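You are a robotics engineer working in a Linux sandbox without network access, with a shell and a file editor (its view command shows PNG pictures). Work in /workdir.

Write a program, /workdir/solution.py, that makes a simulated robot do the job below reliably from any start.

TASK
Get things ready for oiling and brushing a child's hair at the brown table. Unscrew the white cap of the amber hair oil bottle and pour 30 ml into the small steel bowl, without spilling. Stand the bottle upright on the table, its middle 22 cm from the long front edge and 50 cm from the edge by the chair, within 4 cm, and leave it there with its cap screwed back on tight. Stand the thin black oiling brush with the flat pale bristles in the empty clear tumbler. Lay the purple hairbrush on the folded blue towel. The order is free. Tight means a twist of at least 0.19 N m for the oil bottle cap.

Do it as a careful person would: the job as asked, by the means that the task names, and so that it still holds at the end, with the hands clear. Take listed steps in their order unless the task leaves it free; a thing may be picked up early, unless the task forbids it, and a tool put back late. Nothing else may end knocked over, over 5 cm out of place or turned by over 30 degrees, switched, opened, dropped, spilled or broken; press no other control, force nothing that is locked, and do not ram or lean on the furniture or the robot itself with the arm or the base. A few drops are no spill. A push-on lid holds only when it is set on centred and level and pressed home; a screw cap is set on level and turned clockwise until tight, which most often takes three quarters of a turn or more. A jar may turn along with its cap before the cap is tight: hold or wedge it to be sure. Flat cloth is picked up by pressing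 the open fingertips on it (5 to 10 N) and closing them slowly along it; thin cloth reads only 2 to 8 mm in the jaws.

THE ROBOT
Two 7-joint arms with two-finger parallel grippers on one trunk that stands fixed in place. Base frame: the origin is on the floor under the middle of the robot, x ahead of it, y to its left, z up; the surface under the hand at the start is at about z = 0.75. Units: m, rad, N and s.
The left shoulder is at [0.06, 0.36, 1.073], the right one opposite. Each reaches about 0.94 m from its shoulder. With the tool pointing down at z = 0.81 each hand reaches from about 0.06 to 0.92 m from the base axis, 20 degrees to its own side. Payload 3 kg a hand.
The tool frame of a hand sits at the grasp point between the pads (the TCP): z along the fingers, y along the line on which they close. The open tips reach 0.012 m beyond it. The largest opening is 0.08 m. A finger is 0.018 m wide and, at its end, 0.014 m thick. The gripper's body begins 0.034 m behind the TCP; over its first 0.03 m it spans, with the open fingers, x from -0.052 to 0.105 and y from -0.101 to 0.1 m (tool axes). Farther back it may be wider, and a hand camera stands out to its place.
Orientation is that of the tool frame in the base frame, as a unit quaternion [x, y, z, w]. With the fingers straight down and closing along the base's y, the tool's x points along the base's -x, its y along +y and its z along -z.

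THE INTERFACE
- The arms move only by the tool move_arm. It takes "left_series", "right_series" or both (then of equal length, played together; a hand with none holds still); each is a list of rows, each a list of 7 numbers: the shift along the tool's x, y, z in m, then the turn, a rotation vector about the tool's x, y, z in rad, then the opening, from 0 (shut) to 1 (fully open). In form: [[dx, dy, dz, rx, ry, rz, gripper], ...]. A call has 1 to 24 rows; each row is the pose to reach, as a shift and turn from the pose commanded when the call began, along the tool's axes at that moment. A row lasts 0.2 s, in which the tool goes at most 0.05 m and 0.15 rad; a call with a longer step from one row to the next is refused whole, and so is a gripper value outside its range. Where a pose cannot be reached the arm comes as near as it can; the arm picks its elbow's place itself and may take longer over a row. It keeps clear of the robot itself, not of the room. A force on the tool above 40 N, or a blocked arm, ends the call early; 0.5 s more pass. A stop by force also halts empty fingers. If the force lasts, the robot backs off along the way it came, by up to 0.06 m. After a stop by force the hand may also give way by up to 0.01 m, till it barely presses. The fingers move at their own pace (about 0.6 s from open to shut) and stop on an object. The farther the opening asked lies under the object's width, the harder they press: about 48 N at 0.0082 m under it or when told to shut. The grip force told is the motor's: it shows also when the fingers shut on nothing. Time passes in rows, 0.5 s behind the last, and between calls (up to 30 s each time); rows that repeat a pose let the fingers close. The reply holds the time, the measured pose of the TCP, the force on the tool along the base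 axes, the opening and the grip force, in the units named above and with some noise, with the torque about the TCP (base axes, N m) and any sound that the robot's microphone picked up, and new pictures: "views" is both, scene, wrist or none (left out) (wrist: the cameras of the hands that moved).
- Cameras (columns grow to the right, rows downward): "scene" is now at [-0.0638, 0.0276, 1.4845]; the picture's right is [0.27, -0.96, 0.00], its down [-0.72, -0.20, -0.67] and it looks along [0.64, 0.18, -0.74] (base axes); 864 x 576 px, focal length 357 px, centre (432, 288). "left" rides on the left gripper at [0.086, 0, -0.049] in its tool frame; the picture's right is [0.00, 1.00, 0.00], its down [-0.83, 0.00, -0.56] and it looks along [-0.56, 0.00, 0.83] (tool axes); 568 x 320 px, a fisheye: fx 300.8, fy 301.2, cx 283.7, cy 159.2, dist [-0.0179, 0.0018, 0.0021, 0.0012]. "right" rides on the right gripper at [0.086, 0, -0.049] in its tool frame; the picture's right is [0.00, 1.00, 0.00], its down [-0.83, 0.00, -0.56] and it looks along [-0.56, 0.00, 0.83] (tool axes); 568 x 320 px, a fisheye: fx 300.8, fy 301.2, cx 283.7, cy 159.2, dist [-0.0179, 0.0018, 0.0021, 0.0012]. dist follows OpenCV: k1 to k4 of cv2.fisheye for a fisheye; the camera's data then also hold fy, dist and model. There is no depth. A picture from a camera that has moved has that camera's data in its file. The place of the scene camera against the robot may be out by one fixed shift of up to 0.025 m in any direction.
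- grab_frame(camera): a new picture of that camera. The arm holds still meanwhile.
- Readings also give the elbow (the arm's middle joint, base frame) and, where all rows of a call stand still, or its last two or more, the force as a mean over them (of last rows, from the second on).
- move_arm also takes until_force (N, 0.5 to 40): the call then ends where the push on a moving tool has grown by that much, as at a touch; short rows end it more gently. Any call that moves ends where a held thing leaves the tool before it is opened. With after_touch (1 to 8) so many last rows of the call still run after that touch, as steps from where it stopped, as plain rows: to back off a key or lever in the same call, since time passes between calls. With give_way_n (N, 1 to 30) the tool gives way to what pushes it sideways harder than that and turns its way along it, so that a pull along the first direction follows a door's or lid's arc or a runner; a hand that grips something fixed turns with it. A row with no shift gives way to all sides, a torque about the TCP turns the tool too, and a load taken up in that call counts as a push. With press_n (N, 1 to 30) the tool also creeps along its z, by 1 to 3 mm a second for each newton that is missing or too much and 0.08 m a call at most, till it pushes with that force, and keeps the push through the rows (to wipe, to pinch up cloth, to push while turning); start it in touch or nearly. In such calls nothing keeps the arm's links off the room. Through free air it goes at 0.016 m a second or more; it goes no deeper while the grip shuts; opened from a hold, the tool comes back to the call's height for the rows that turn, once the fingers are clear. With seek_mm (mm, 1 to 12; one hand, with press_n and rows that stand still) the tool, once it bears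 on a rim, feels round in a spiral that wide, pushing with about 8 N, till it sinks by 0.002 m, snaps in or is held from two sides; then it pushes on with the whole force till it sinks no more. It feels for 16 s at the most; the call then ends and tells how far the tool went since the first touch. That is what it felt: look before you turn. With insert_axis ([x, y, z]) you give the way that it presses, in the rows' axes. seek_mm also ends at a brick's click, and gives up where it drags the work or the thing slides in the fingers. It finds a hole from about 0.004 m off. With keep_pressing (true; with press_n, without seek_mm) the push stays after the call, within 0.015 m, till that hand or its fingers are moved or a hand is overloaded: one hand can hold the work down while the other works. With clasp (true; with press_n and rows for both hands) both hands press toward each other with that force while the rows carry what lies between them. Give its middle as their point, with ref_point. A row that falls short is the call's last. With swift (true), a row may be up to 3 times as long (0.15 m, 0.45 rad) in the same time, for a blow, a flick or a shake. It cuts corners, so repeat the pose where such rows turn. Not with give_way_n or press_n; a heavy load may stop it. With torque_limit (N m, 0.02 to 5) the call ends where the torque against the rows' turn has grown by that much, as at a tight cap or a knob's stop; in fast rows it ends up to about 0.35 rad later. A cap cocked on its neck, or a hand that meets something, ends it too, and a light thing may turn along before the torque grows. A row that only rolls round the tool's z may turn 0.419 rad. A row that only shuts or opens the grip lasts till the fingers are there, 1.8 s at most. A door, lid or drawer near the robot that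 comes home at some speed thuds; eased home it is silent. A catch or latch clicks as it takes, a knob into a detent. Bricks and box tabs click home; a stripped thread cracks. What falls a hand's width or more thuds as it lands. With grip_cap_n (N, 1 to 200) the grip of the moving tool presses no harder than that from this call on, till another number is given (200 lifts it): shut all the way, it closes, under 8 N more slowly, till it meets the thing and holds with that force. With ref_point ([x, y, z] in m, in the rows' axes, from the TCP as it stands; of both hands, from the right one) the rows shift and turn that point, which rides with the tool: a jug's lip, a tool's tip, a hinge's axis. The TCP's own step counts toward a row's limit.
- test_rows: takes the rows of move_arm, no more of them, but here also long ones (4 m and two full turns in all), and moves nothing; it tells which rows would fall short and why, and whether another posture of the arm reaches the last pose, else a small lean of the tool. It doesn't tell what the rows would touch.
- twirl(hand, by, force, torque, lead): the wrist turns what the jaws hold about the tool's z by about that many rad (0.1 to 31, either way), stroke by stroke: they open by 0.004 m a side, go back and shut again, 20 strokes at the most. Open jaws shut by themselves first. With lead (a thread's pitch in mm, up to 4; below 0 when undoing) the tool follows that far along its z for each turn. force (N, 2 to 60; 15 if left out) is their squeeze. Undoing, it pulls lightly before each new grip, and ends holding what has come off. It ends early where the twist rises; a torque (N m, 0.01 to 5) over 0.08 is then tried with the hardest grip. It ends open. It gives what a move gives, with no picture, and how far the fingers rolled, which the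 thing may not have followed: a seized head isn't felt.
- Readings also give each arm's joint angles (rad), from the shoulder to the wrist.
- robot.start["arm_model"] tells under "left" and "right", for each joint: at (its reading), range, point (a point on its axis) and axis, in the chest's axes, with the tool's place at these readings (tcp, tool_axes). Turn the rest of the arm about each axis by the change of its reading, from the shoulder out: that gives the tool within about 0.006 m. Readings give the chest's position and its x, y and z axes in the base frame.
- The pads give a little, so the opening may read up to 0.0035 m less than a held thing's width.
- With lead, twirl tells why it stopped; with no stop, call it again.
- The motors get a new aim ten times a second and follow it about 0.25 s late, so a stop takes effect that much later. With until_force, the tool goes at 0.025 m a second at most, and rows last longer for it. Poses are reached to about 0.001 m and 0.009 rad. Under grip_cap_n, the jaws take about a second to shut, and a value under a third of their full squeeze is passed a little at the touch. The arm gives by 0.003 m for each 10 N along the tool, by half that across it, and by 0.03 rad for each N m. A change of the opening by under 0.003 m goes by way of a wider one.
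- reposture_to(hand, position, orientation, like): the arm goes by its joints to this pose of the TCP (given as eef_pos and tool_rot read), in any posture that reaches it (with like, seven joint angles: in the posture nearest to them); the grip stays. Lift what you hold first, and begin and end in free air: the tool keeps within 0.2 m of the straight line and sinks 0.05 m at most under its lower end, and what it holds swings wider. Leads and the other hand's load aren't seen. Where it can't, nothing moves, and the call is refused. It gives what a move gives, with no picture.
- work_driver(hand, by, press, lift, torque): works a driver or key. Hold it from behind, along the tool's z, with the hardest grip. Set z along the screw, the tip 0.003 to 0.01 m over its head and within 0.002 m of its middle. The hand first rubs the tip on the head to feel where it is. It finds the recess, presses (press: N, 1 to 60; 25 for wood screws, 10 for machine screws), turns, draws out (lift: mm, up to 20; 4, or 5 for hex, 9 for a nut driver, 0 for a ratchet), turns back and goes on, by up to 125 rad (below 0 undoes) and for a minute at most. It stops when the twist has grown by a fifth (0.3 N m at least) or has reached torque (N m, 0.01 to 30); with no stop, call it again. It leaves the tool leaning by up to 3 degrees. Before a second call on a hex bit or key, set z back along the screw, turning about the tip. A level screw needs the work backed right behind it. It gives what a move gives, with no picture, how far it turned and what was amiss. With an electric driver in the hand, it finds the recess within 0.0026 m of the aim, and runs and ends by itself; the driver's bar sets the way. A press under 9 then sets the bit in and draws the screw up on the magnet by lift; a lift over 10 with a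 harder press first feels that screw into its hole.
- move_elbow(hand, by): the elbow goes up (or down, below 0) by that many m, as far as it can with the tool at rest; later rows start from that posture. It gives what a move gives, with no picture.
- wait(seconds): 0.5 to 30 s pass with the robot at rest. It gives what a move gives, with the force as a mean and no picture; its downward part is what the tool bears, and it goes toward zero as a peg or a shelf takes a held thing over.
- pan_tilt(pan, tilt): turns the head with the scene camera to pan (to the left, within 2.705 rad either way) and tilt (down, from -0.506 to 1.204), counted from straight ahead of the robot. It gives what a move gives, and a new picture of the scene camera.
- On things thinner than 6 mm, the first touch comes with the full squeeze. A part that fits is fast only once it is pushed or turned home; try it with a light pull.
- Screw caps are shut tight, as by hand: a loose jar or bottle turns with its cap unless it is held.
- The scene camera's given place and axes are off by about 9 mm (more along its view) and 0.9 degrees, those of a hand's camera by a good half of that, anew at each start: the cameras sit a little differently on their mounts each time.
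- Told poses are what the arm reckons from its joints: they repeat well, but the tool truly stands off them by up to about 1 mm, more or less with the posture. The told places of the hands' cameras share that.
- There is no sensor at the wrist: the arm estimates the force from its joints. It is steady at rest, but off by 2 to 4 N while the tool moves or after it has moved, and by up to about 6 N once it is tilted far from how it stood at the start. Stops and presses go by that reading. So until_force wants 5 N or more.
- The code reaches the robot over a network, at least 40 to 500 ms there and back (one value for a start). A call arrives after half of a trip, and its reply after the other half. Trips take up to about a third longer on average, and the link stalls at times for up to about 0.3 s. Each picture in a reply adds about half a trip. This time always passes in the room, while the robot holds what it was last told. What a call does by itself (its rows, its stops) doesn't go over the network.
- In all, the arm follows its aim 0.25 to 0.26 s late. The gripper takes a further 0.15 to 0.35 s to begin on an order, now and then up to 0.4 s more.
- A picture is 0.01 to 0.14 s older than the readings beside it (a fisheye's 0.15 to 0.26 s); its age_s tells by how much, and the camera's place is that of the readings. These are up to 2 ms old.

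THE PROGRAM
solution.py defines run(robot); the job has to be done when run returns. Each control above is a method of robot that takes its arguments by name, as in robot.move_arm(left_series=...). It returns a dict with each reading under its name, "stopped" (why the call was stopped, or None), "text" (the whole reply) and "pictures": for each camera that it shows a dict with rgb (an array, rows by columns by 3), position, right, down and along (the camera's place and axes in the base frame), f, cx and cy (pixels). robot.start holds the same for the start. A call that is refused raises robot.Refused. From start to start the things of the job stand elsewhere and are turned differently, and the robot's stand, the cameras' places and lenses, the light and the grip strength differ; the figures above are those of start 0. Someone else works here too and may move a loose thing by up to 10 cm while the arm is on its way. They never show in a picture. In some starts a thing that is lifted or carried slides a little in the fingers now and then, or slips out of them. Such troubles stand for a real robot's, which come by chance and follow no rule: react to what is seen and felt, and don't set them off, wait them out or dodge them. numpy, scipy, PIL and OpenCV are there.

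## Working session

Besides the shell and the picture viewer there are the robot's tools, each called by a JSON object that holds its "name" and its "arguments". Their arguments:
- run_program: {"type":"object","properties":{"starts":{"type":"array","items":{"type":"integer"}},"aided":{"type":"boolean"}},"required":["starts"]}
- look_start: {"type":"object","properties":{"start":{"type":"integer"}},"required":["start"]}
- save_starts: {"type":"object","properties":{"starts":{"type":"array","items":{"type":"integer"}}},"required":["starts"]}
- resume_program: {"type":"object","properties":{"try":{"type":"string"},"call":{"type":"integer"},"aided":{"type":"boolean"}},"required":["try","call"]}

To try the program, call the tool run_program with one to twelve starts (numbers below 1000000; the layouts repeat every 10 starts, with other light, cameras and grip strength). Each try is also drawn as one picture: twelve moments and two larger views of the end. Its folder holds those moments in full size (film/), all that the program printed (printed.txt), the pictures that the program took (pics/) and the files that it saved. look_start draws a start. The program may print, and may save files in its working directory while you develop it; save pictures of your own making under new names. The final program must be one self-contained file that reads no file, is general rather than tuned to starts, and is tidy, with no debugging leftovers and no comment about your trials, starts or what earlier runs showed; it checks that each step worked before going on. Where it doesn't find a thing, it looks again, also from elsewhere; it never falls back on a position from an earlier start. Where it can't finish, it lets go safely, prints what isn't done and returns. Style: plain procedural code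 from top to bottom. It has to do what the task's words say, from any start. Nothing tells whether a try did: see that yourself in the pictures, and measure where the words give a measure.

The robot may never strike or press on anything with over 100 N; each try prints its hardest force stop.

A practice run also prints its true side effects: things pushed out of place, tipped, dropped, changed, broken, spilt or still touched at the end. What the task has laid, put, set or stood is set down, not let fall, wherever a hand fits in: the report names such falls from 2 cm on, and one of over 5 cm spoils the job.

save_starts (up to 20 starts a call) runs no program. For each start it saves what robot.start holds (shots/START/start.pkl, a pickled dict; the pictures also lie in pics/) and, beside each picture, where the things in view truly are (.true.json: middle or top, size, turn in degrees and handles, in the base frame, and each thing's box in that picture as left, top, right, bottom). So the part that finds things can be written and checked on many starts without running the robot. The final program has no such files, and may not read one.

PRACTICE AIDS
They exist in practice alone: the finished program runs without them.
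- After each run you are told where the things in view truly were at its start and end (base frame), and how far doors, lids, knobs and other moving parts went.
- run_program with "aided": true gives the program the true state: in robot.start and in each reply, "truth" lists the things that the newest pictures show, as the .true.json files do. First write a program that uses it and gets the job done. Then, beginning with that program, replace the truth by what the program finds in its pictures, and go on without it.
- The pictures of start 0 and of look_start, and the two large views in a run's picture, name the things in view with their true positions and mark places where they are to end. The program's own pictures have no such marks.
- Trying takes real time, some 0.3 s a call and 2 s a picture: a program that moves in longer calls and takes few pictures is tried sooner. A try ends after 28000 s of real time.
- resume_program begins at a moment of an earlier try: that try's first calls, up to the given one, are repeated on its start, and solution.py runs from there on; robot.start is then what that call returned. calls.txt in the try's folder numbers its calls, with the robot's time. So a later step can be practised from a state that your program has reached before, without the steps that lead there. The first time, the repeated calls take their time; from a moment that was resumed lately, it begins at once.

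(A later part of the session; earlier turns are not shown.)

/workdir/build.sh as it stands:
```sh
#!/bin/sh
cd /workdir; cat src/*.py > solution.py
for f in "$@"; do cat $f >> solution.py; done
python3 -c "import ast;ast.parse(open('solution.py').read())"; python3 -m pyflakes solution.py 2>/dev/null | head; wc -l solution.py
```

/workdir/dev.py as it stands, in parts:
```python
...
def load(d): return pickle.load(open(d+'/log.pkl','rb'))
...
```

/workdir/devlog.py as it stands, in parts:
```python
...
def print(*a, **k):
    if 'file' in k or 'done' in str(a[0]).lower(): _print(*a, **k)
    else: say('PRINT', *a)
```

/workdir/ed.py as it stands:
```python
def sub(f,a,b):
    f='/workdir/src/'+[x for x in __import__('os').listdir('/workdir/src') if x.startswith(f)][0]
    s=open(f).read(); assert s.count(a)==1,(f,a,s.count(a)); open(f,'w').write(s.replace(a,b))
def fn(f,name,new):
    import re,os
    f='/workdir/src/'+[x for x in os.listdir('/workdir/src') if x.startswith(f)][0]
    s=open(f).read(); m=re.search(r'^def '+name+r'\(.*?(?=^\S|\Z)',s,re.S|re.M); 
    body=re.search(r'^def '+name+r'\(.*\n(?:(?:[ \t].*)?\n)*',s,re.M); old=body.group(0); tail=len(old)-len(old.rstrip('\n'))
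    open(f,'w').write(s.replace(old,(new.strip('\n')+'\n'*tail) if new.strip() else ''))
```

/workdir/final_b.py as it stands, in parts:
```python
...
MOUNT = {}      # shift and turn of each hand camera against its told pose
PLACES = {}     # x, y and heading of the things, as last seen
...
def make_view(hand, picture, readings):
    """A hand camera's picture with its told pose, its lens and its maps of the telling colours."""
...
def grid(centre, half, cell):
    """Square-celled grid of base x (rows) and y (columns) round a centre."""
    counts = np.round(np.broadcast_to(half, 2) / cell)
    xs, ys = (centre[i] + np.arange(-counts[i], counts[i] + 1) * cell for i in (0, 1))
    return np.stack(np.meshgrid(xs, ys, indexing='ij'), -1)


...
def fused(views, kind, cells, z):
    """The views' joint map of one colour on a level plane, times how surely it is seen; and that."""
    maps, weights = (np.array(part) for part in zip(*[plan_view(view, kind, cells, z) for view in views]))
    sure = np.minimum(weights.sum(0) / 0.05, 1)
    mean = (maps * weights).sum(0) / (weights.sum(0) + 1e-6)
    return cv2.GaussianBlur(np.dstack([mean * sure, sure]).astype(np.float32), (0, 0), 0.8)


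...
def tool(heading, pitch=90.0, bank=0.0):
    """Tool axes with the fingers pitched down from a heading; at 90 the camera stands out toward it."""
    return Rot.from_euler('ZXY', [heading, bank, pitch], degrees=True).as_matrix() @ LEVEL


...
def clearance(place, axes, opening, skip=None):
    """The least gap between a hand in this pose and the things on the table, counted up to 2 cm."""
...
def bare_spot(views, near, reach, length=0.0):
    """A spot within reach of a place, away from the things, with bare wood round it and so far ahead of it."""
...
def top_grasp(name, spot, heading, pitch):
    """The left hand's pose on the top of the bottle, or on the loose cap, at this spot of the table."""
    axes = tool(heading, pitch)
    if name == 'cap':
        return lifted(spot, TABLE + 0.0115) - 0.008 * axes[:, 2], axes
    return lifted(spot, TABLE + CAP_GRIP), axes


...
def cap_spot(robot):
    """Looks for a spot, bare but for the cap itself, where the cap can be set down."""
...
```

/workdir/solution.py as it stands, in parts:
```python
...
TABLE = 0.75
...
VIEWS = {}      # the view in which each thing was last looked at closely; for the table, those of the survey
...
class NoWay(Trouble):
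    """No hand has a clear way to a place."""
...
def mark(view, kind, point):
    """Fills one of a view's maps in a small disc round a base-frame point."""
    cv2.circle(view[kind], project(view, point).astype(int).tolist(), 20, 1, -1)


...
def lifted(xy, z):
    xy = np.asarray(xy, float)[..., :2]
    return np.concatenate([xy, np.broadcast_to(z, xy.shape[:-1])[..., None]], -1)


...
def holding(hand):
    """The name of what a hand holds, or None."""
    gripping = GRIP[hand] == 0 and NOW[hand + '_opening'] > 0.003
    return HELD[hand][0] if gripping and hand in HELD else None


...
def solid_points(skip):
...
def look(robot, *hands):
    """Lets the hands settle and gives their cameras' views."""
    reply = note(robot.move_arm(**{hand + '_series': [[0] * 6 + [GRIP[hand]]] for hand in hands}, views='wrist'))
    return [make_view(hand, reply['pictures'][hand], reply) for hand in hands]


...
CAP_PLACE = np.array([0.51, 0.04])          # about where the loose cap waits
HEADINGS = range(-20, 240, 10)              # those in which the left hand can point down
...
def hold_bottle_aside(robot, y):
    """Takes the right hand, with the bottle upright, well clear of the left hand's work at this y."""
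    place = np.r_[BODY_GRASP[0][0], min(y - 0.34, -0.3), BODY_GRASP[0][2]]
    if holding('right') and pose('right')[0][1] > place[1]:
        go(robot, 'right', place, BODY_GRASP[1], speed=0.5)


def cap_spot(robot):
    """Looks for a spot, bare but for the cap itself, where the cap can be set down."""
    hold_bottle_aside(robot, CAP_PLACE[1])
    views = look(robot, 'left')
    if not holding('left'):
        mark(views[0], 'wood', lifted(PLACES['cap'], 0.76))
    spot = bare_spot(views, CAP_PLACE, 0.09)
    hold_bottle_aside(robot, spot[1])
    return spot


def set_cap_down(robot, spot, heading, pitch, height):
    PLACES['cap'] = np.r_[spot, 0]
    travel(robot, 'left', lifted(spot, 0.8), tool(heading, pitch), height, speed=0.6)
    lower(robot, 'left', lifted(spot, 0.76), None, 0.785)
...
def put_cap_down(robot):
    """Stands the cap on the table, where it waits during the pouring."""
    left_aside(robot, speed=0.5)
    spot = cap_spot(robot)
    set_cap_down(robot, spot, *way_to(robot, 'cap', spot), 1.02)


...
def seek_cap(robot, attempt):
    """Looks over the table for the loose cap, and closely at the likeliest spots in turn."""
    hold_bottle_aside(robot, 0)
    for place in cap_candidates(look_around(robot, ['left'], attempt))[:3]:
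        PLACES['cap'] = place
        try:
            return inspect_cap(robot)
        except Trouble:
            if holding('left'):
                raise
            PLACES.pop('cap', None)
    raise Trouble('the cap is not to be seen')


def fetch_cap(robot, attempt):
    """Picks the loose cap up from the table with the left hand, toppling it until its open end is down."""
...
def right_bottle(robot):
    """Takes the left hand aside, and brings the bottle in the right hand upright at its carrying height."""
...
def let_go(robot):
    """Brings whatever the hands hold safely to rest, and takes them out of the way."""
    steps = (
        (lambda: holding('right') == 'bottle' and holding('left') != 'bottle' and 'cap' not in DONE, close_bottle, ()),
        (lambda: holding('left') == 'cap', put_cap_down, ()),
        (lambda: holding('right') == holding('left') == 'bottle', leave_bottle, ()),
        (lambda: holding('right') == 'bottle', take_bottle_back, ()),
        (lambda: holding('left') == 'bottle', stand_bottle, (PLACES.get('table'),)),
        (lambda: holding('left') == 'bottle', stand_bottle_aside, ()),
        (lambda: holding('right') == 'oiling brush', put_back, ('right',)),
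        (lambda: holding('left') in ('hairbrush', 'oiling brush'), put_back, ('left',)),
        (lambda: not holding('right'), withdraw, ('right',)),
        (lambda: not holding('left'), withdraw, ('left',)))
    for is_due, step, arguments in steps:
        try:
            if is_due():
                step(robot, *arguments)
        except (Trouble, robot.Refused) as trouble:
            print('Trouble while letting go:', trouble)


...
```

View /workdir/v/a.png

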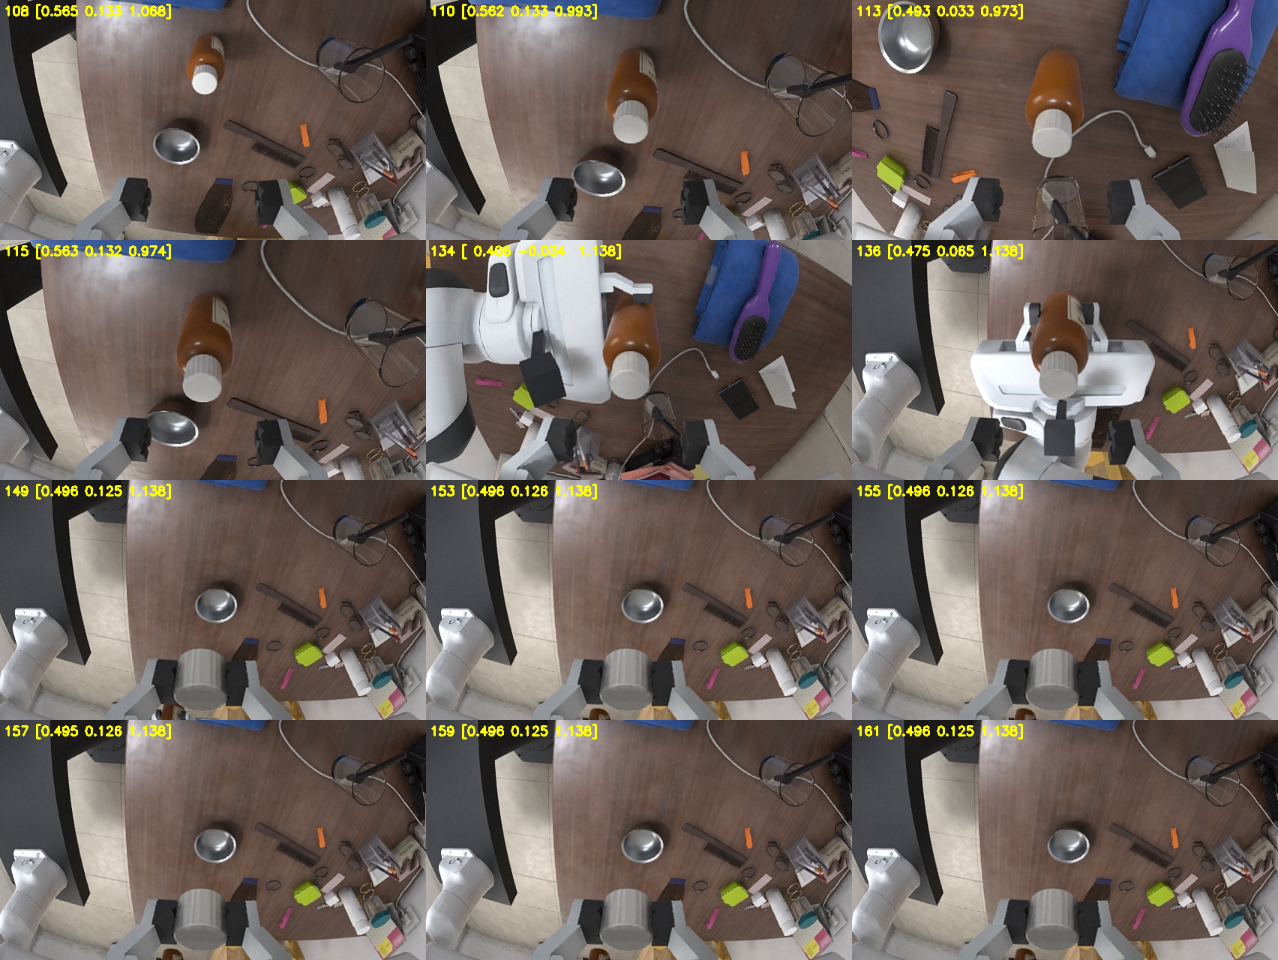

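```bash
cd /workdir && sed -n 40,160p solution.py; sed -n 340,352p solution.py; sed -n 422,450p solution.py; cat runs/041_start73/pics/149_left.json; grep -n bare_spot solution.py
```

```text
def ramp(values, none, full):
    return np.clip((values - none) / (full - none), 0, 1).astype(np.float32)


def softened(errors):
    """Errors shrunk so that gross ones count little in a least-squares fit."""
    return np.sign(errors) * np.sqrt(np.log1p(errors ** 2))


def above_surroundings(values, spread):
    """How far values lie above the median round them; this takes out glare and shadow."""
    coded = np.clip(values * 127 / spread + 128, 0, 255).astype(np.uint8)
    return values - (cv2.medianBlur(coded, 121) - 127.5) * spread / 127


def make_view(hand, picture, readings):
    """A hand camera's picture with its told pose, its lens and its maps of the telling colours."""
    rgb = np.ascontiguousarray(picture['rgb']).astype(np.float32)
    logs = np.log(cv2.GaussianBlur(rgb, (0, 0), 0.7) + 10)
    red, blue = logs[..., 0] - logs[..., 1], logs[..., 2] - logs[..., 1]
    light = logs.mean(2) - np.median(logs[:230].mean(2))
    grey = ramp(np.abs(red), 0.17, 0.07) * ramp(np.abs(blue + 0.03), 0.25, 0.15)
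    lighter, redder = above_surroundings(light, 2.0), above_surroundings(red, 0.5)
    axes = np.array([picture['right'], picture['down'], picture['along']]).T
    return dict(hand=hand, rgb=rgb, opening=readings[hand + '_opening'],
                tcp=np.array(readings[hand + '_eef_pos'], float),
                tool=Rot.from_quat(readings[hand + '_tool_rot']).as_matrix(),
                told_at=np.array(picture['position'], float), told_axes=Rot.from_matrix(axes).as_matrix(),
                focal=np.array([picture['f'], picture['fy']]),
                centre=np.array([picture['cx'], picture['cy']]), dist=np.array(picture['dist'], float),
                light=light, grey=grey, pale=ramp(light, -0.1, 0.8) * ramp(red, 0.25, 0.12),
                black=grey * ramp(redder, -0.02, -0.09) * ramp(lighter, 0.45, 0.2),
                white=ramp(lighter, 0.15, 0.6) * ramp(red, 0.25, 0.12), hollow=ramp(light, -0.3, -1.3),
                purple=ramp(red, 0.05, 0.2) * ramp(blue, 0.1, 0.4),
                blue=ramp(red, -0.04, -0.16) * ramp(blue, 0.1, 0.25),
                amber=ramp(red, 0.28, 0.44) * ramp(blue, -0.28, -0.55),
                wood=ramp(red, 0.08, 0.15) * ramp(blue, -0.5, -0.35) * ramp(light, 0.7, 0.4),
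                oil=-blue - 0.7 * red, hidden=np.zeros_like(light))


def hide_hairbrush(view):
    """Marks the part of a view that the hairbrush covers as telling nothing."""
    purple = cv2.morphologyEx((view['purple'] > 0.5).astype(np.uint8), cv2.MORPH_OPEN, np.ones((3, 3)))
    if purple.any():
        cv2.fillConvexPoly(view['hidden'], cv2.convexHull(cv2.findNonZero(purple)), 1.0)
        view['hidden'] = cv2.dilate(view['hidden'], np.ones((11, 11)))


def camera_pose(view, mount=None):
    """Place and axes of the camera, corrected for how it sits on its mount."""
    mount = MOUNT[view['hand']] if mount is None else mount
    axes = view['told_axes']
    return view['told_at'] + axes @ mount[:3], axes @ Rot.from_rotvec(mount[3:]).as_matrix()


def lens_factor(view, angle):
    a2, k = angle * angle, view['dist']
    return 1 + a2 * (k[0] + a2 * (k[1] + a2 * (k[2] + a2 * k[3])))


def project(view, points, mount=None):
    """Pixels of base-frame points."""
    at, axes = camera_pose(view, mount)
    local = (np.asarray(points) - at) @ axes
    off_axis = np.hypot(local[..., 0], local[..., 1]) + 1e-12
    angle = np.arctan2(off_axis, local[..., 2])
    scale = angle * lens_factor(view, np.minimum(angle, 1.3)) / off_axis
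    return view['centre'] + view['focal'] * local[..., :2] * scale[..., None]


def mark(view, kind, point):
    """Fills one of a view's maps in a small disc round a base-frame point."""
    cv2.circle(view[kind], project(view, point).astype(int).tolist(), 20, 1, -1)


def sample(image, pixels):
    """Values of an image at sub-pixel places."""
    flat = np.asarray(pixels, np.float32).reshape(-1, 2)
    padded = np.resize(flat, (len(flat) // 1024 + 1, 1024, 2))
    values = cv2.remap(image, padded, None, cv2.INTER_LINEAR, borderMode=cv2.BORDER_REPLICATE)
    return values.reshape(-1, *image.shape[2:])[:len(flat)].reshape(pixels.shape[:-1] + image.shape[2:])


def in_picture(view, pixels):
    return ((pixels > 2) & (pixels < np.array(view['rgb'].shape[1::-1]) - 3)).all(-1)


def finger_corners(view):
    """Base-frame places of the corners where the black pads meet the grey fingers."""
    side = view['opening'] / 2 + 0.00985
    return view['tcp'] + np.array([[0.009, -side, -0.00406], [0.009, side, -0.00406]]) @ view['tool'].T


def in_sight(view, pixels):
    """Inside the picture and not behind the hand's own fingers."""
    (left, row), (right, _) = project(view, finger_corners(view))
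    u, below = pixels[..., 0], pixels[..., 1] - row
    outside = np.maximum(left - u, u - right)
    return in_picture(view, pixels) & ~((below > -45) & (outside > -54) & (outside < 65 + 1.2 * below))


def grid(centre, half, cell):
    """Square-celled grid of base x (rows) and y (columns) round a centre."""
    counts = np.round(np.broadcast_to(half, 2) / cell)
    xs, ys = (centre[i] + np.arange(-counts[i], counts[i] + 1) * cell for i in (0, 1))
    return np.stack(np.meshgrid(xs, ys, indexing='ij'), -1)


def lifted(xy, z):
    xy = np.asarray(xy, float)[..., :2]
    return np.concatenate([xy, np.broadcast_to(z, xy.shape[:-1])[..., None]], -1)


def plan_view(view, kind, cells, z):
    """One of a view's maps laid onto the level plane at height z, and how well it is seen there."""
    points = lifted(cells, z)
    pixels = project(view, points)
    rays = camera_pose(view)[0] - points
    steepness = rays[..., 2] / np.linalg.norm(rays, axis=-1)
    seen = in_sight(view, pixels) * (1 - sample(view['hidden'], pixels))
    return sample(view[kind], pixels), seen * ramp(steepness, 0.45, 1.0) ** 2

def wrapped(angle):
    return (angle + 180) % 360 - 180


def fused(views, kind, cells, z):
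    """The views' joint map of one colour on a level plane, times how surely it is seen; and that."""
    maps, weights = (np.array(part) for part in zip(*[plan_view(view, kind, cells, z) for view in views]))
    sure = np.minimum(weights.sum(0) / 0.05, 1)
    mean = (maps * weights).sum(0) / (weights.sum(0) + 1e-6)
    return cv2.GaussianBlur(np.dstack([mean * sure, sure]).astype(np.float32), (0, 0), 0.8)


    return name in PLACES


def over_towel(points, margin=0.0):
    offsets = turned(points[..., :2] - PLACES['towel'][:2], -PLACES['towel'][2])
    return (np.abs(offsets) < np.array([0.119, 0.088]) - margin).all(-1)


def towel_misfit(view):
    """The area (m2) in which a view past the held hairbrush disagrees with the towel's noted place."""
    hide_hairbrush(view)
    cells = grid(PLACES['towel'], 0.2, 0.002)
    blue, weight = plan_view(view, 'blue', cells, 0.8)
    wrong = np.where(blue > 0.5, ~over_towel(cells, -0.018), over_towel(cells, 0.018))
    return (wrong & (weight > 0.01)).sum() * 0.002 ** 2


def lift_of(name, along=0.0):
    """How high the towel props up the hairbrush, so far along it, when it lies wholly or partly on it."""
    if name != 'hairbrush' or 'towel' not in PLACES:
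        return 0.0
    steps, balance = np.arange(-0.115, 0.116, 0.005), 0.02
    propped = steps[over_towel(PLACES[name][:2] + steps[:, None] * turned((1, 0), PLACES[name][2]), 0.008)]
    if len(propped) == 0:
        return 0.0
    edge = propped[np.abs(propped - balance).argmin()]
    foot = -0.115 * np.sign(edge - balance)
    return TOWEL_THICKNESS * (1.0 if abs(edge - balance) < 0.003 else (along - foot) / (edge - foot))

{"position": [0.4962, 0.125, 1.1383], "right": [0.9853, 0.1707, -0.0007], "down": [0.1417, -0.8157, 0.5608], "along": [0.0951, -0.5527, -0.828], "f": 300.8, "cx": 283.7, "cy": 159.2, "fy": 301.2, "dist": [-0.0179, 0.0018, 0.0021, 0.0012], "model": "fisheye", "age_s": 0.225}901:def bare_spot(views, near, reach, length=0.0):
1071:    spot = bare_spot(look(robot, 'left'), (0.43, -0.06), 0.12, 0.13)
1306:    spot = bare_spot(views, CAP_PLACE, 0.09)
1605:    stand_bottle(robot, bare_spot(VIEWS['table'], PLACES['table'][:2] + (0.04, 0), 0.15))
```

```bash
cd /workdir && cat > t73.py <<'E'
import sys, json, cv2, numpy as np, importlib, time
S = importlib.import_module(sys.argv[1])
from scipy.spatial.transform import Rotation as Rot
j=json.load(open('runs/041_start73/pics/149_left.json')); j['rgb']=cv2.imread('runs/041_start73/pics/149_left.png')[...,::-1]
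ax=S.tool(100)
rd={'left_opening':0.024,'left_eef_pos':[0.51,0.04,1.09],'left_tool_rot':Rot.from_matrix(ax).as_quat()}
S.MOUNT.update(left=np.zeros(6),right=np.zeros(6))
S.PLACES.update(towel=np.array([.476,.184,-2]),hairbrush=np.array([.476,.19,4]),bowl=np.array([.549,-.13,0]),tumbler=np.array([.78,.08,0]))
S.PLACES['standing brush']=np.array([.78,.08,90])
v=S.make_view('left',j,rd)
cells=S.grid(S.CAP_PLACE,0.29,0.005)
w=cv2.blur(S.fused([v],'wood',cells,S.TABLE)[...,0],(5,5)); e=cv2.erode(w,np.ones((13,13)))[40:-40,40:-40]
np.set_printoptions(precision=2,linewidth=220,suppress=True)
print(e[::3,::3])
sp=cells[40:-40,40:-40][::3,::3]
print(np.array([[max(S.clearance(*S.top_grasp('cap',p,h,90),0.7,'cap') for h in S.HEADINGS)*100 for p in r] for r in sp]))
if hasattr(S,'bare_spot'): print(S.bare_spot([v],S.CAP_PLACE,0.09))
if hasattr(S,'bare_spots'):
    S.look=lambda *a:[v]; S.hold_bottle_aside=lambda *a:None; S.holding=lambda h:'cap'
    t=time.time(); print(S.cap_spot(None), time.time()-t)
E
python3 t73.py final_b
```

```text
[[0.26 0.06 0.01 0.   0.   0.   0.   0.   0.   0.   0.   0.   0.  ]
 [0.54 0.28 0.07 0.   0.   0.   0.   0.   0.   0.   0.   0.   0.  ]
 [0.73 0.51 0.23 0.08 0.04 0.01 0.   0.   0.   0.   0.   0.   0.  ]
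 [0.88 0.69 0.46 0.32 0.22 0.1  0.03 0.01 0.   0.   0.   0.   0.  ]
 [0.96 0.87 0.7  0.57 0.45 0.34 0.18 0.05 0.   0.   0.   0.   0.  ]
 [0.96 0.9  0.8  0.79 0.76 0.67 0.45 0.23 0.04 0.   0.   0.   0.  ]
 [0.96 0.9  0.8  0.79 0.79 0.79 0.73 0.44 0.09 0.   0.   0.   0.  ]
 [0.98 0.95 0.9  0.89 0.89 0.89 0.88 0.56 0.1  0.   0.   0.   0.  ]
 [1.   1.   1.   0.98 0.97 0.97 0.95 0.59 0.1  0.   0.   0.   0.  ]
 [1.   1.   1.   0.99 0.99 0.99 0.98 0.68 0.14 0.   0.   0.   0.  ]
 [1.   1.   1.   1.   1.   1.   1.   0.83 0.25 0.   0.   0.   0.  ]
 [0.99 1.   1.   1.   1.   1.   1.   0.9  0.35 0.   0.   0.   0.  ]
 [0.96 1.   1.   1.   1.   1.   0.99 0.84 0.4  0.01 0.   0.   0.  ]]
[[ 2.    2.    2.    1.19  0.04 -0.15 -0.15 -0.15 -0.19 -0.78 -1.3  -2.45 -2.45]
 [ 2.    2.    1.85  1.21  0.06 -0.15 -0.15 -0.15 -0.21 -0.87 -1.6  -2.45 -2.45]
 [ 2.    2.    1.85  1.22  0.07 -0.15 -0.15 -0.15 -0.2  -0.88 -1.24 -2.39 -2.45]
 [ 1.99  2.    1.85  1.23  0.08 -0.15 -0.15 -0.15 -0.15 -0.7  -1.5  -2.45 -2.45]
 [ 1.85  2.    1.85  1.21  0.1  -0.15 -0.15 -0.15 -0.46 -0.71 -1.07 -2.15 -2.45]
 [ 1.85  1.85  1.85  1.11  0.11 -0.15 -0.15 -0.15 -0.43 -0.61 -1.24 -2.26 -2.45]
 [ 1.85  1.85  1.85  1.01  0.05 -0.15 -0.15 -0.15 -0.42 -0.76 -0.98 -2.13 -2.45]
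 [ 1.85  1.85  1.85  0.91 -0.05 -0.15 -0.15 -0.15 -0.45 -0.94 -1.7  -2.45 -2.9 ]
 [ 1.85  1.85  1.77  0.81 -0.15 -0.15 -0.15 -0.15 -0.5  -0.95 -1.75 -2.74 -2.89]
 [ 1.85  1.85  1.67  0.71 -0.15 -0.15 -0.15 -0.15 -0.24 -0.91 -1.66 -2.42 -2.94]
 [ 1.85  1.85  1.76  0.74 -0.15 -0.15 -0.15 -0.15 -0.25 -0.8  -1.3  -2.04 -2.88]
 [ 1.85  1.85  1.85  1.05  0.3  -0.15 -0.15 -0.15 -0.15 -0.75 -0.58 -1.03 -1.54]
 [ 1.85  1.85  2.    1.81  0.51 -0.15 -0.15 -0.15 -0.15 -0.15 -0.34 -0.6  -0.82]]
[0.54 0.  ]
```

```bash
cd /workdir && python3 - <<'E'
from ed import *
fn('f','bare_spot','''
def bare_spots(views, near, reach, length=0.0):
    """Spots within reach of a place, best first: away from the things, with bare wood round and so far ahead."""
    cells = grid(near, reach + 0.2, 0.005)
    wood = cv2.blur(fused(views, 'wood', cells, TABLE)[..., 0], (5, 5))
    wood = cv2.erode(wood, np.ones((13 + round(length / 0.005), 13)), anchor=(6, 6))[40:-40, 40:-40].ravel()
    spots = cells[40:-40, 40:-40].reshape(-1, 2)
    room = np.linalg.norm(spots[:, None] - solid_points('cap')[:, :2], axis=2).min(1)
    return spots[np.argsort(2 * np.linalg.norm(spots - near, axis=1) - wood - 10 * np.minimum(room, 0.12))]
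''')
sub('g',"spot = bare_spot(look(robot, 'left'), (0.43, -0.06), 0.12, 0.13)","spot = bare_spots(look(robot, 'left'), (0.43, -0.06), 0.12, 0.13)[0]")
sub('h',"bare_spot(VIEWS['table'], PLACES['table'][:2] + (0.04, 0), 0.15))","bare_spots(VIEWS['table'], PLACES['table'][:2] + (0.04, 0), 0.15)[0])")
fn('h','cap_spot','''
def cap_spot(robot):
    """Looks for a spot, bare but for the cap itself, where the left hand has room to set the cap down."""
    hold_bottle_aside(robot, CAP_PLACE[1])
    views = look(robot, 'left')
    if not holding('left'):
        mark(views[0], 'wood', lifted(PLACES['cap'], 0.76))
    for reach in (0.09, 0.16):
        for spot in bare_spots(views, CAP_PLACE, reach)[:400]:
            if any(clearance(*top_grasp('cap', spot, heading, 90), 0.7, 'cap') > 0.006 for heading in HEADINGS):
                hold_bottle_aside(robot, spot[1])
                return spot
    raise NoWay('there is no room for the cap')
''')
sub('h',"""            if holding('left'):
                put_cap_down(robot)
            right_bottle(robot)
            fetch_cap(robot, attempt)
""","""            if holding('left') and attempt < 4:
                put_cap_down(robot)
            right_bottle(robot)
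            if not holding('left'):
                fetch_cap(robot, attempt)
""")
sub('i',"(lambda: holding('right') == 'bottle', take_bottle_back, ()),","(lambda: holding('right') == 'bottle' and not holding('left'), take_bottle_back, ()),")
E
sed -i "s/^spy('bare_spot'.*/spy('cap_spot', lambda r, *a: str(r))/" devlog.py
./build.sh && cp solution.py cand.py && python3 t73.py cand | tail -1
sed -n 1066,1080p solution.py
ls runs/041_start78/pics | grep png | tr '\n' ' '; cut -c1-60 runs/041_start78/calls.txt | sed -n 125,200p | tr '\n' ';'
```

```text
1732 solution.py
[0.58 0.  ] 0.09621477127075195


def shift_oiling_brush(robot):
    """Lays the oiling brush on a bare spot between the arms, pointing ahead, where either hand can take it."""
    travel(robot, 'left', np.array([0.48, 0.08, 1.06]), tool(100), 1.06)
    spot = bare_spots(look(robot, 'left'), (0.43, -0.06), 0.12, 0.13)[0]
    park(robot, 'left')
    hand, along, _ = pick_oiling_brush(robot, HANDS)
    travel(robot, hand, lifted(spot, 0.8), tool(180), speed=0.6)
    lower(robot, hand, lifted(spot, 0.761), None, 0.78)
    set_grip(robot, hand, 0.4)
    PLACES['oiling brush'] = np.r_[spot - (along, 0), 0]
    park(robot, hand)


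000_left.png 000_right.png 000_scene.png 002_left.png 002_right.png 005_left.png 005_right.png 007_left.png 007_right.png 010_left.png 010_right.png 013_left.png 013_right.png 026_left.png 028_left.png 042_left.png 049_left.png 051_left.png 059_right.png 062_right.png 079_left.png 084_left.png 088_left.png 101_left.png 108_left.png 110_left.png 113_left.png 115_left.png 133_left.png 136_left.png 149_left.png 168_left.png 173_left.png 176_left.png 179_left.png 181_left.png 183_left.png 185_left.png 187_left.png 189_left.png 192_left.png 194_left.png 196_left.png 198_left.png 200_left.png 202_left.png 204_left.png 206_left.png 208_left.png 210_left.png 212_left.png 214_left.png 216_left.png 219_left.png 221_left.png 223_left.png 225_left.png 237_left.png 239_left.png 246_left.png 250_left.png 253_left.png 263_left.png 265_left.png 267_left.png 278_left.png 284_left.png 287_left.png 296_left.png 298_left.png 319_left.png 125 288.2 s move_arm;126 290.9 s move_arm;127 292.2 s move_arm;128 297.6 s move_arm;129 298.9 s move_arm;130 300.7 s move_arm;131 302.3 s move_arm;132 302.6 s test_rows;133 304.6 s move_arm;134 306.0 s move_arm;135 306.3 s test_rows;136 310.6 s move_arm;137 310.9 s test_rows;138 313.7 s move_arm;139 314.7 s move_arm;140 317.3 s move_arm;141 317.6 s test_rows;142 319.0 s move_arm;143 320.0 s move_arm;144 320.5 s test_rows;145 322.8 s wait;146 323.1 s grab_frame;147 325.2 s move_arm;148 326.2 s move_arm;149 326.5 s grab_frame;150 327.7 s move_arm;151 327.9 s grab_frame;152 329.1 s move_arm;153 329.4 s grab_frame;154 330.6 s move_arm;155 330.9 s grab_frame;156 332.0 s move_arm;157 332.3 s grab_frame;158 333.5 s move_arm;159 333.8 s grab_frame;160 334.9 s move_arm;161 335.2 s grab_frame;162 336.4 s move_arm;163 336.7 s grab_frame;164 337.8 s move_arm;165 338.1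 s grab_frame;166 339.3 s move_arm;167 339.6 s grab_frame;168 340.7 s move_arm;169 341.0 s grab_frame;170 342.2 s move_arm;171 342.5 s grab_frame;172 343.6 s move_arm;173 343.9 s grab_frame;174 345.1 s move_arm;175 345.4 s grab_frame;176 346.5 s move_arm;177 346.8 s grab_frame;178 348.0 s move_arm;179 348.3 s grab_frame;180 349.5 s move_arm;181 349.7 s grab_frame;182 350.9 s move_arm;183 351.2 s grab_frame;184 352.4 s move_arm;185 352.6 s grab_frame;186 355.3 s move_arm;187 355.6 s grab_frame;188 357.1 s move_arm;189 357.4 s grab_frame;190 358.6 s move_arm;191 358.9 s grab_frame;192 361.0 s move_arm;193 361.3 s grab_frame;194 363.1 s move_arm;195 364.9 s move_arm;196 365.2 s test_rows;197 366.8 s move_arm;198 370.6 s move_arm;199 375.2 s move_arm;200 377.8 s move_arm;
```

View /workdir/runs/041_start78/film.png

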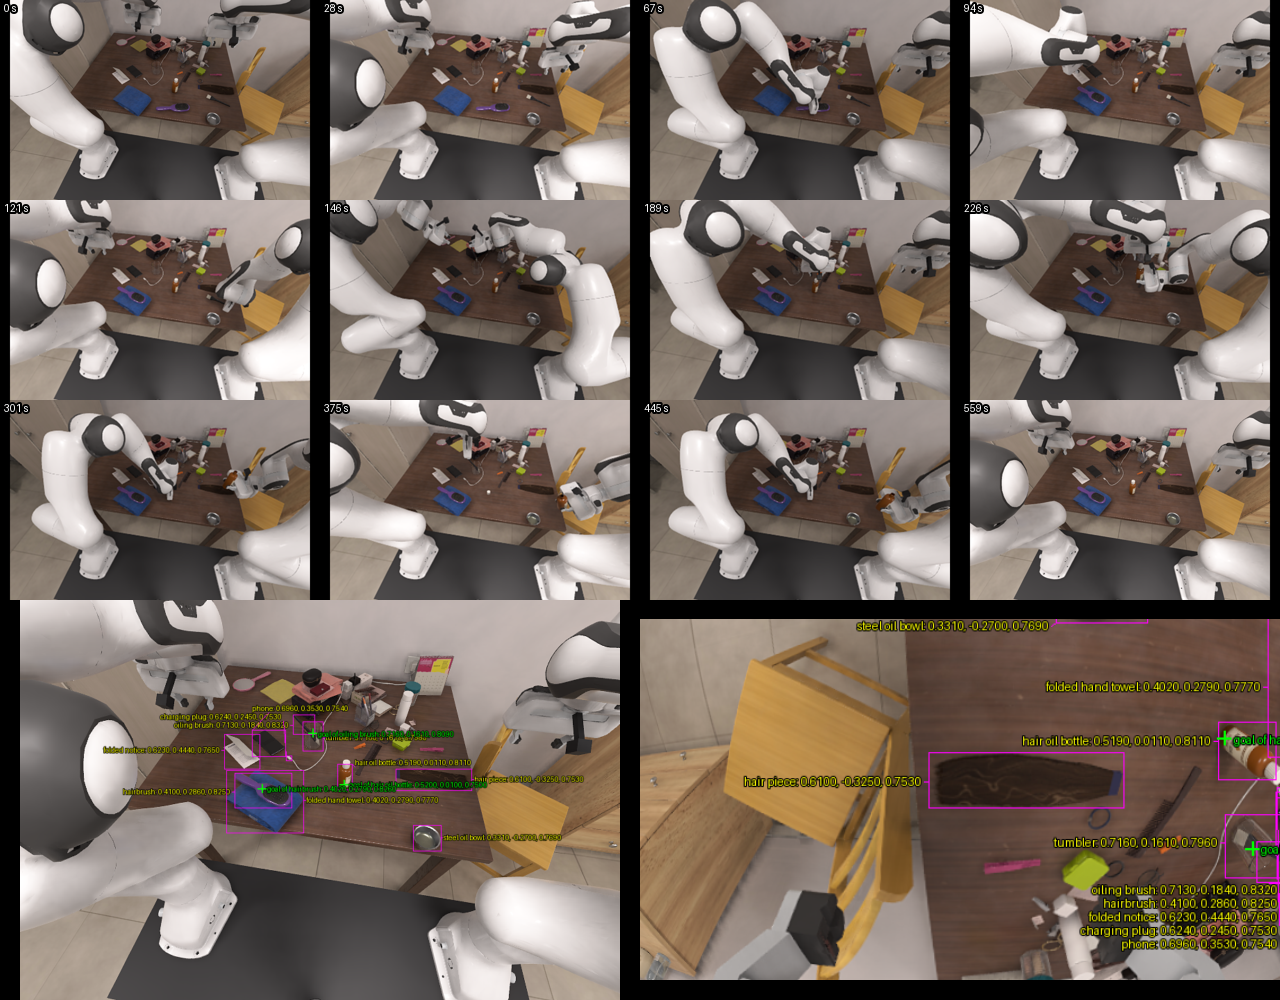

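```bash
cd /workdir && cat x6.py && ./build.sh devlog.py x6.py
```

```text
def experiment(robot):
    DONE.update(("hairbrush","oiling brush")); _run(robot); HELD.clear()
    if 'oil' not in DONE or 'bottle' not in DONE: return
    c=lifted(PLACES['bowl'],0.779); options=[]
    for hand in HANDS:
        for h in range(0,360,20):
            for s in (90,-90):
                p=c+toward(h+s,0.037); gap=clearance(p,tool(h),0.4,'bowl')
                if gap>0.004:
                    hh=100 if hand=='right' else 260
                    options.append((wrist_strain(hand,p,tool(h))-50*gap+(hand=='left'),hand,[(lifted(p,1.0),tool(h)),(p,tool(h))],(hand,h,s)))
    hand,h,s=choose(robot,options,'dump'); p=c+toward(h+s,0.037); GRIP[hand]=0.4
    travel(robot,hand,p+0.03*UP,tool(h),1.02); go(robot,hand,p,speed=0.3); set_grip(robot,hand,0,30)
    rise(robot,hand,0.97,speed=0.2); hh=bearing(hand,p)-SIDE[hand]*100; q=np.array([0.47,-0.2 if hand=='right' else 0.0,0.97])
    go(robot,hand,q,tool(hh),speed=0.25); go(robot,hand,q-0.08*UP,tool(hh,-20),speed=0.4); robot.wait(seconds=15); look(robot,hand)
1813 solution.py
```

{"name": "run_program", "arguments": {"starts": [73,78], "aided": true}}

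```text
start 73: the program ran to its end; ended at 451 s after 209 calls; force stops 0; side effects: oil bowl tipped; spilled 32 ml or g; oil bowl was pushed out of place; oil bowl is still touched; something was spilt; picture: runs/042_start73/film.png
truly, at the start (base frame, m): hair oil bottle middle [0.576, 0.044, 0.811], turned 103.0 degrees; steel oil bowl middle [0.549, -0.13, 0.769], turned 165.0 degrees; table front strip top [0.478, 0.09, 0.75], turned -90.0 degrees; oiling brush middle [0.409, -0.309, 0.754], turned 35.0 degrees; tumbler middle [0.78, 0.08, 0.798], turned -133.0 degrees; hairbrush middle [0.431, -0.05, 0.77], turned -90.0 degrees; folded hand towel middle [0.476, 0.184, 0.777], turned -2.0 degrees; oil bottle cap middle [0.576, 0.044, 0.869], turned 103.0 degrees; charging plug middle [0.674, 0.195, 0.753], turned 141.0 degrees; folded notice middle [0.674, 0.393, 0.765], its own corners [[0.59, 0.358, 0.75], [0.61, 0.342, 0.807], [0.711, 0.466, 0.807], [0.691, 0.482, 0.75]], 53% lying open; phone middle [0.746, 0.302, 0.754], turned 141.0 degrees; charging cable middle [0.852, 0.076, 0.762]; hair piece middle [0.66, -0.375, 0.753], its own corners [[0.641, -0.235, 0.753], [0.621, -0.475, 0.753], [0.693, -0.515, 0.753], [0.679, -0.235, 0.753]], 100% lying open; radio tuning knob middle [0.931, 0.144, 0.777], turned to 0.0 degrees (shut 0.0, open 270.0); hair band middle [0.725, -0.253, 0.752]
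truly, at the end (base frame, m): hair oil bottle middle [0.57, -0.038, 0.811], turned 101.0 degrees; steel oil bowl middle [0.434, -0.21, 0.894], turned 31.0 degrees; table front strip top [0.478, 0.09, 0.75], turned -90.0 degrees; oiling brush middle [0.409, -0.309, 0.754], turned 35.0 degrees; tumbler middle [0.78, 0.08, 0.798], turned -133.0 degrees; hairbrush middle [0.431, -0.05, 0.77], turned -90.0 degrees; folded hand towel middle [0.476, 0.184, 0.777], turned -2.0 degrees; oil bottle cap middle [0.57, -0.038, 0.869], turned 11.0 degrees; hair band middle [0.725, -0.253, 0.752]; hair piece middle [0.66, -0.375, 0.753], its own corners [[0.641, -0.235, 0.753], [0.621, -0.475, 0.753], [0.693, -0.515, 0.753], [0.679, -0.235, 0.753]], 100% lying open; dressing comb middle [0.72, -0.128, 0.752], turned -20.0 degrees; orange hair clip jaw middle [0.789, -0.087, 0.758], turned to -0.0 degrees (shut 0.0, open 26.0); orange hair clip middle [0.788, -0.085, 0.751], turned -61.0 degrees; pin box lid middle [0.828, -0.258, 0.774], turned to -0.0 degrees (shut 0.0, open 115.0); pin box middle [0.828, -0.257, 0.76], turned -34.0 degrees; hair band middle [0.845, -0.189, 0.752]
truly, parts that move: radio tuning knob turns from 0 (shut) to 270 (open) degrees: 0 at the start, 0 to 0 on the way, 0 at the end; pin box lid turns from 0 (shut) to 115 (open) degrees: -0 at the start, -0 to -0 on the way, -0 at the end; orange hair clip jaw turns from 0 (shut) to 26 (open) degrees: -0 at the start, -0 to -0 on the way, -0 at the end; section clip jaw turns from 0 (shut) to 26 (open) degrees: -0 at the start, -0 to -0 on the way, -0 at the end; card wallet flap turns from 0 (shut) to 170 (open) degrees: -0 at the start, -0 to -0 on the way, -0 at the end
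All done.

start 78: the program ran to its end; ended at 458 s after 218 calls; force stops 0; side effects: oil bowl tipped; spilled 31 ml or g; oil bowl was pushed out of place; oil bowl is still touched; something was spilt; picture: runs/042_start78/film.png
truly, at the start (base frame, m): hair oil bottle middle [0.537, -0.007, 0.811], turned -4.0 degrees; steel oil bowl middle [0.331, -0.27, 0.769], turned 73.0 degrees; table front strip top [0.428, 0.14, 0.75], turned -90.0 degrees; oiling brush middle [0.498, -0.327, 0.754], turned 67.0 degrees; tumbler middle [0.716, 0.161, 0.796], turned 5.0 degrees; hairbrush middle [0.384, -0.011, 0.77], turned -77.0 degrees; folded hand towel middle [0.402, 0.279, 0.777], turned 66.0 degrees; oil bottle cap middle [0.537, -0.007, 0.869], turned -4.0 degrees; charging plug middle [0.624, 0.245, 0.753], turned 141.0 degrees; card wallet flap middle [0.947, 0.17, 0.869], turned to -0.0 degrees (shut 0.0, open 170.0); phone middle [0.696, 0.353, 0.754], turned 141.0 degrees; card wallet middle [0.947, 0.17, 0.862], turned -36.0 degrees; trinket box lid middle [0.993, 0.214, 0.904], turned to -0.0 degrees (shut 0.0, open 105.0); charging cable middle [0.801, 0.127, 0.762]; radio tuning knob middle [0.881, 0.195, 0.777], turned to 0.0 degrees (shut 0.0, open 270.0); trinket box middle [0.993, 0.214, 0.877], turned -36.0 degrees
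truly, at the end (base frame, m): hair oil bottle middle [0.515, 0.01, 0.811], turned -5.0 degrees; steel oil bowl middle [0.496, -0.175, 0.894], turned 97.0 degrees; table front strip top [0.428, 0.14, 0.75], turned -90.0 degrees; oiling brush middle [0.498, -0.327, 0.754], turned 67.0 degrees; tumbler middle [0.716, 0.161, 0.796], turned 5.0 degrees; hairbrush middle [0.384, -0.011, 0.77], turned -77.0 degrees; folded hand towel middle [0.402, 0.279, 0.777], turned 66.0 degrees; oil bottle cap middle [0.515, 0.01, 0.869], turned -96.0 degrees; hair piece middle [0.61, -0.325, 0.753], its own corners [[0.591, -0.185, 0.753], [0.571, -0.425, 0.753], [0.643, -0.465, 0.753], [0.629, -0.185, 0.753]], 100% lying open; hair band middle [0.675, -0.202, 0.752]; dressing comb middle [0.67, -0.078, 0.752], turned -19.0 degrees; pin box lid middle [0.778, -0.207, 0.774], turned to -0.0 degrees (shut 0.0, open 115.0); pin box middle [0.778, -0.207, 0.76], turned -33.0 degrees; orange hair clip jaw middle [0.739, -0.037, 0.758], turned to -0.0 degrees (shut 0.0, open 26.0); orange hair clip middle [0.738, -0.035, 0.751], turned -61.0 degrees; section clip jaw middle [0.77, -0.34, 0.758], turned to -0.0 degrees (shut 0.0, open 26.0)
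truly, parts that move: card wallet flap turns from 0 (shut) to 170 (open) degrees: -0 at the start, -0 to -0 on the way, -0 at the end; trinket box lid turns from 0 (shut) to 105 (open) degrees: -0 at the start, -0 to -0 on the way, -0 at the end; radio tuning knob turns from 0 (shut) to 270 (open) degrees: 0 at the start, 0 to 0 on the way, 0 at the end; pin box lid turns from 0 (shut) to 115 (open) degrees: -0 at the start, -0 to -0 on the way, -0 at the end; section clip jaw turns from 0 (shut) to 26 (open) degrees: -0 at the start, -0 to -0 on the way, -0 at the end; orange hair clip jaw turns from 0 (shut) to 26 (open) degrees: -0 at the start, -0 to -0 on the way, -0 at the end
All done.
```

```bash
cd /workdir; uptime; ls -l --time-style=full-iso runs/042_start73/calls.txt runs/042_start78/calls.txt runs/041_start7[09]/calls.txt; grep -E 'PRINT|blocked|cap_spot|choose' runs/042_*/dev.txt | cut -c1-170; grep read_oil runs/042_start78/dev.txt | tail -8; ./build.sh; awk 'length>120' solution.py; diff solution.py final_b.py
```

```text
 13:13:57 up 21:48,  0 users,  load average: 0.04, 0.03, 0.05
-rw-r--r-- 1 agent agent 6137 1970-01-01 00:00:00.000000000 +0000 runs/041_start70/calls.txt
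-rw-r--r-- 1 agent agent 5645 1970-01-01 00:00:00.000000000 +0000 runs/041_start79/calls.txt
-rw-r--r-- 1 agent agent 4298 1970-01-01 00:00:00.000000000 +0000 runs/042_start73/calls.txt
-rw-r--r-- 1 agent agent 4492 1970-01-01 00:00:00.000000000 +0000 runs/042_start78/calls.txt
runs/042_start73/dev.txt:  30.7 #9 choose way_to<come_over_bottle the bottle (100, 90) of 26 
runs/042_start73/dev.txt: 153.7 #16 cap_spot put_cap_down<open_and_pour [0.57 0.01] 
runs/042_start73/dev.txt: 153.7 #16 choose way_to<put_cap_down the cap (50, 90) of 2 
runs/042_start73/dev.txt: 175.6 #16 choose set_up_pouring<pour_oil the bowl 105 of 6 
runs/042_start73/dev.txt: 180.3 #16 choose set_up_pouring<pour_oil look into the bowl [(array([ 0.5265, -0.0508,  1.0098]), array([[-0.2563,  0.9659,  0.036 ],
runs/042_start73/dev.txt: 249.6 #43 choose way_to<come_over_cap the cap (50, 90) of 20 
runs/042_start73/dev.txt: 369.3 #51 choose way_to<bottle_spot the bottle (100, 90) of 26 
runs/042_start73/dev.txt: 392.6 #52 choose experiment dump ('right', 260, -90) of 32 
runs/042_start78/dev.txt:  32.4 #9 choose way_to<come_over_bottle the bottle (100, 90) of 26 
runs/042_start78/dev.txt: 156.1 #16 cap_spot put_cap_down<open_and_pour [0.51  0.035] 
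runs/042_start78/dev.txt: 156.1 #16 choose way_to<put_cap_down the cap (90, 90) of 26 
runs/042_start78/dev.txt: 174.9 #16 choose set_up_pouring<pour_oil the bowl 105 of 6 
runs/042_start78/dev.txt: 179.6 #16 choose set_up_pouring<pour_oil look into the bowl [(array([ 0.3125, -0.1888,  1.0098]), array([[-0.2563,  0.9659,  0.036 ],
runs/042_start78/dev.txt: 264.5 #48 choose way_to<come_over_cap the cap (90, 90) of 76 
runs/042_start78/dev.txt: 382.6 #56 choose way_to<bottle_spot the bottle (100, 90) of 26 
runs/042_start78/dev.txt: 403.6 #57 choose experiment dump ('right', 240, 90) of 72 
 229.4 #41 read_oil pour_bout<pour_until_enough 24.7 tilt 92.5 
 231.8 #42 read_oil pour_bout<pour_until_enough 33.0 tilt 93.6 
 236.3 #43 read_oil pour_until_enough<pour_oil 33.0 tilt 70.1 
 241.8 #44 read_oil pour_bout<pour_until_enough 34.0 tilt 93.3 
 243.2 #45 read_oil pour_bout<pour_until_enough 34.0 tilt 93.9 
 244.7 #46 read_oil pour_bout<pour_until_enough 33.5 tilt 94.4 
 246.2 #47 read_oil pour_bout<pour_until_enough 35.5 tilt 95.0 
 251.1 #48 read_oil pour_until_enough<pour_oil 38.0 tilt 70.0 
1732 solution.py
901,902c901,902
< def bare_spots(views, near, reach, length=0.0):
<     """Spots within reach of a place, best first: away from the things, with bare wood round and so far ahead."""
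---
> def bare_spot(views, near, reach, length=0.0):
>     """A spot within reach of a place, away from the things, with bare wood round it and so far ahead of it."""
908c908
<     return spots[np.argsort(2 * np.linalg.norm(spots - near, axis=1) - wood - 10 * np.minimum(room, 0.12))]
---
>     return spots[np.argmax(wood + 10 * np.minimum(room, 0.12) - 2 * np.linalg.norm(spots - near, axis=1))]
1071c1071
<     spot = bare_spots(look(robot, 'left'), (0.43, -0.06), 0.12, 0.13)[0]
---
>     spot = bare_spot(look(robot, 'left'), (0.43, -0.06), 0.12, 0.13)
1301c1301
<     """Looks for a spot, bare but for the cap itself, where the left hand has room to set the cap down."""
---
>     """Looks for a spot, bare but for the cap itself, where the cap can be set down."""
1306,1311c1306,1308
<     for reach in (0.09, 0.16):
<         for spot in bare_spots(views, CAP_PLACE, reach)[:400]:
<             if any(clearance(*top_grasp('cap', spot, heading, 90), 0.7, 'cap') > 0.006 for heading in HEADINGS):
<                 hold_bottle_aside(robot, spot[1])
<                 return spot
<     raise NoWay('there is no room for the cap')
---
>     spot = bare_spot(views, CAP_PLACE, 0.09)
>     hold_bottle_aside(robot, spot[1])
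>     return spot
1608c1605
<     stand_bottle(robot, bare_spots(VIEWS['table'], PLACES['table'][:2] + (0.04, 0), 0.15)[0])
---
>     stand_bottle(robot, bare_spot(VIEWS['table'], PLACES['table'][:2] + (0.04, 0), 0.15))
1629c1626
<             if holding('left') and attempt < 4:
---
>             if holding('left'):
1632,1633c1629
<             if not holding('left'):
<                 fetch_cap(robot, attempt)
---
>             fetch_cap(robot, attempt)
1684c1680
<         (lambda: holding('right') == 'bottle' and not holding('left'), take_bottle_back, ()),
---
>         (lambda: holding('right') == 'bottle', take_bottle_back, ()),
```

```bash
cd /workdir && python3 - <<'E'
from ed import *
sub('h',"    for reach in (0.09, 0.16):\n","    for reach, gap in ((0.09, 0.011), (0.16, 0.005)):\n")
sub('h',"0.7, 'cap') > 0.006 for heading in HEADINGS):\n                hold","0.7, 'cap') > gap for heading in HEADINGS):\n                hold")
E
./build.sh && cp solution.py cand.py && cp solution.py final_c.py && python3 t73.py cand | tail -1; awk 'length>120' solution.py; grep -nE 'devlog|experiment|truth|open\(|pickle|bare_spot\(' solution.py; python3 -m pyflakes solution.py 2>/dev/null | head
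```

```text
1732 solution.py
[0.59 0.  ] 0.18491125106811523
```

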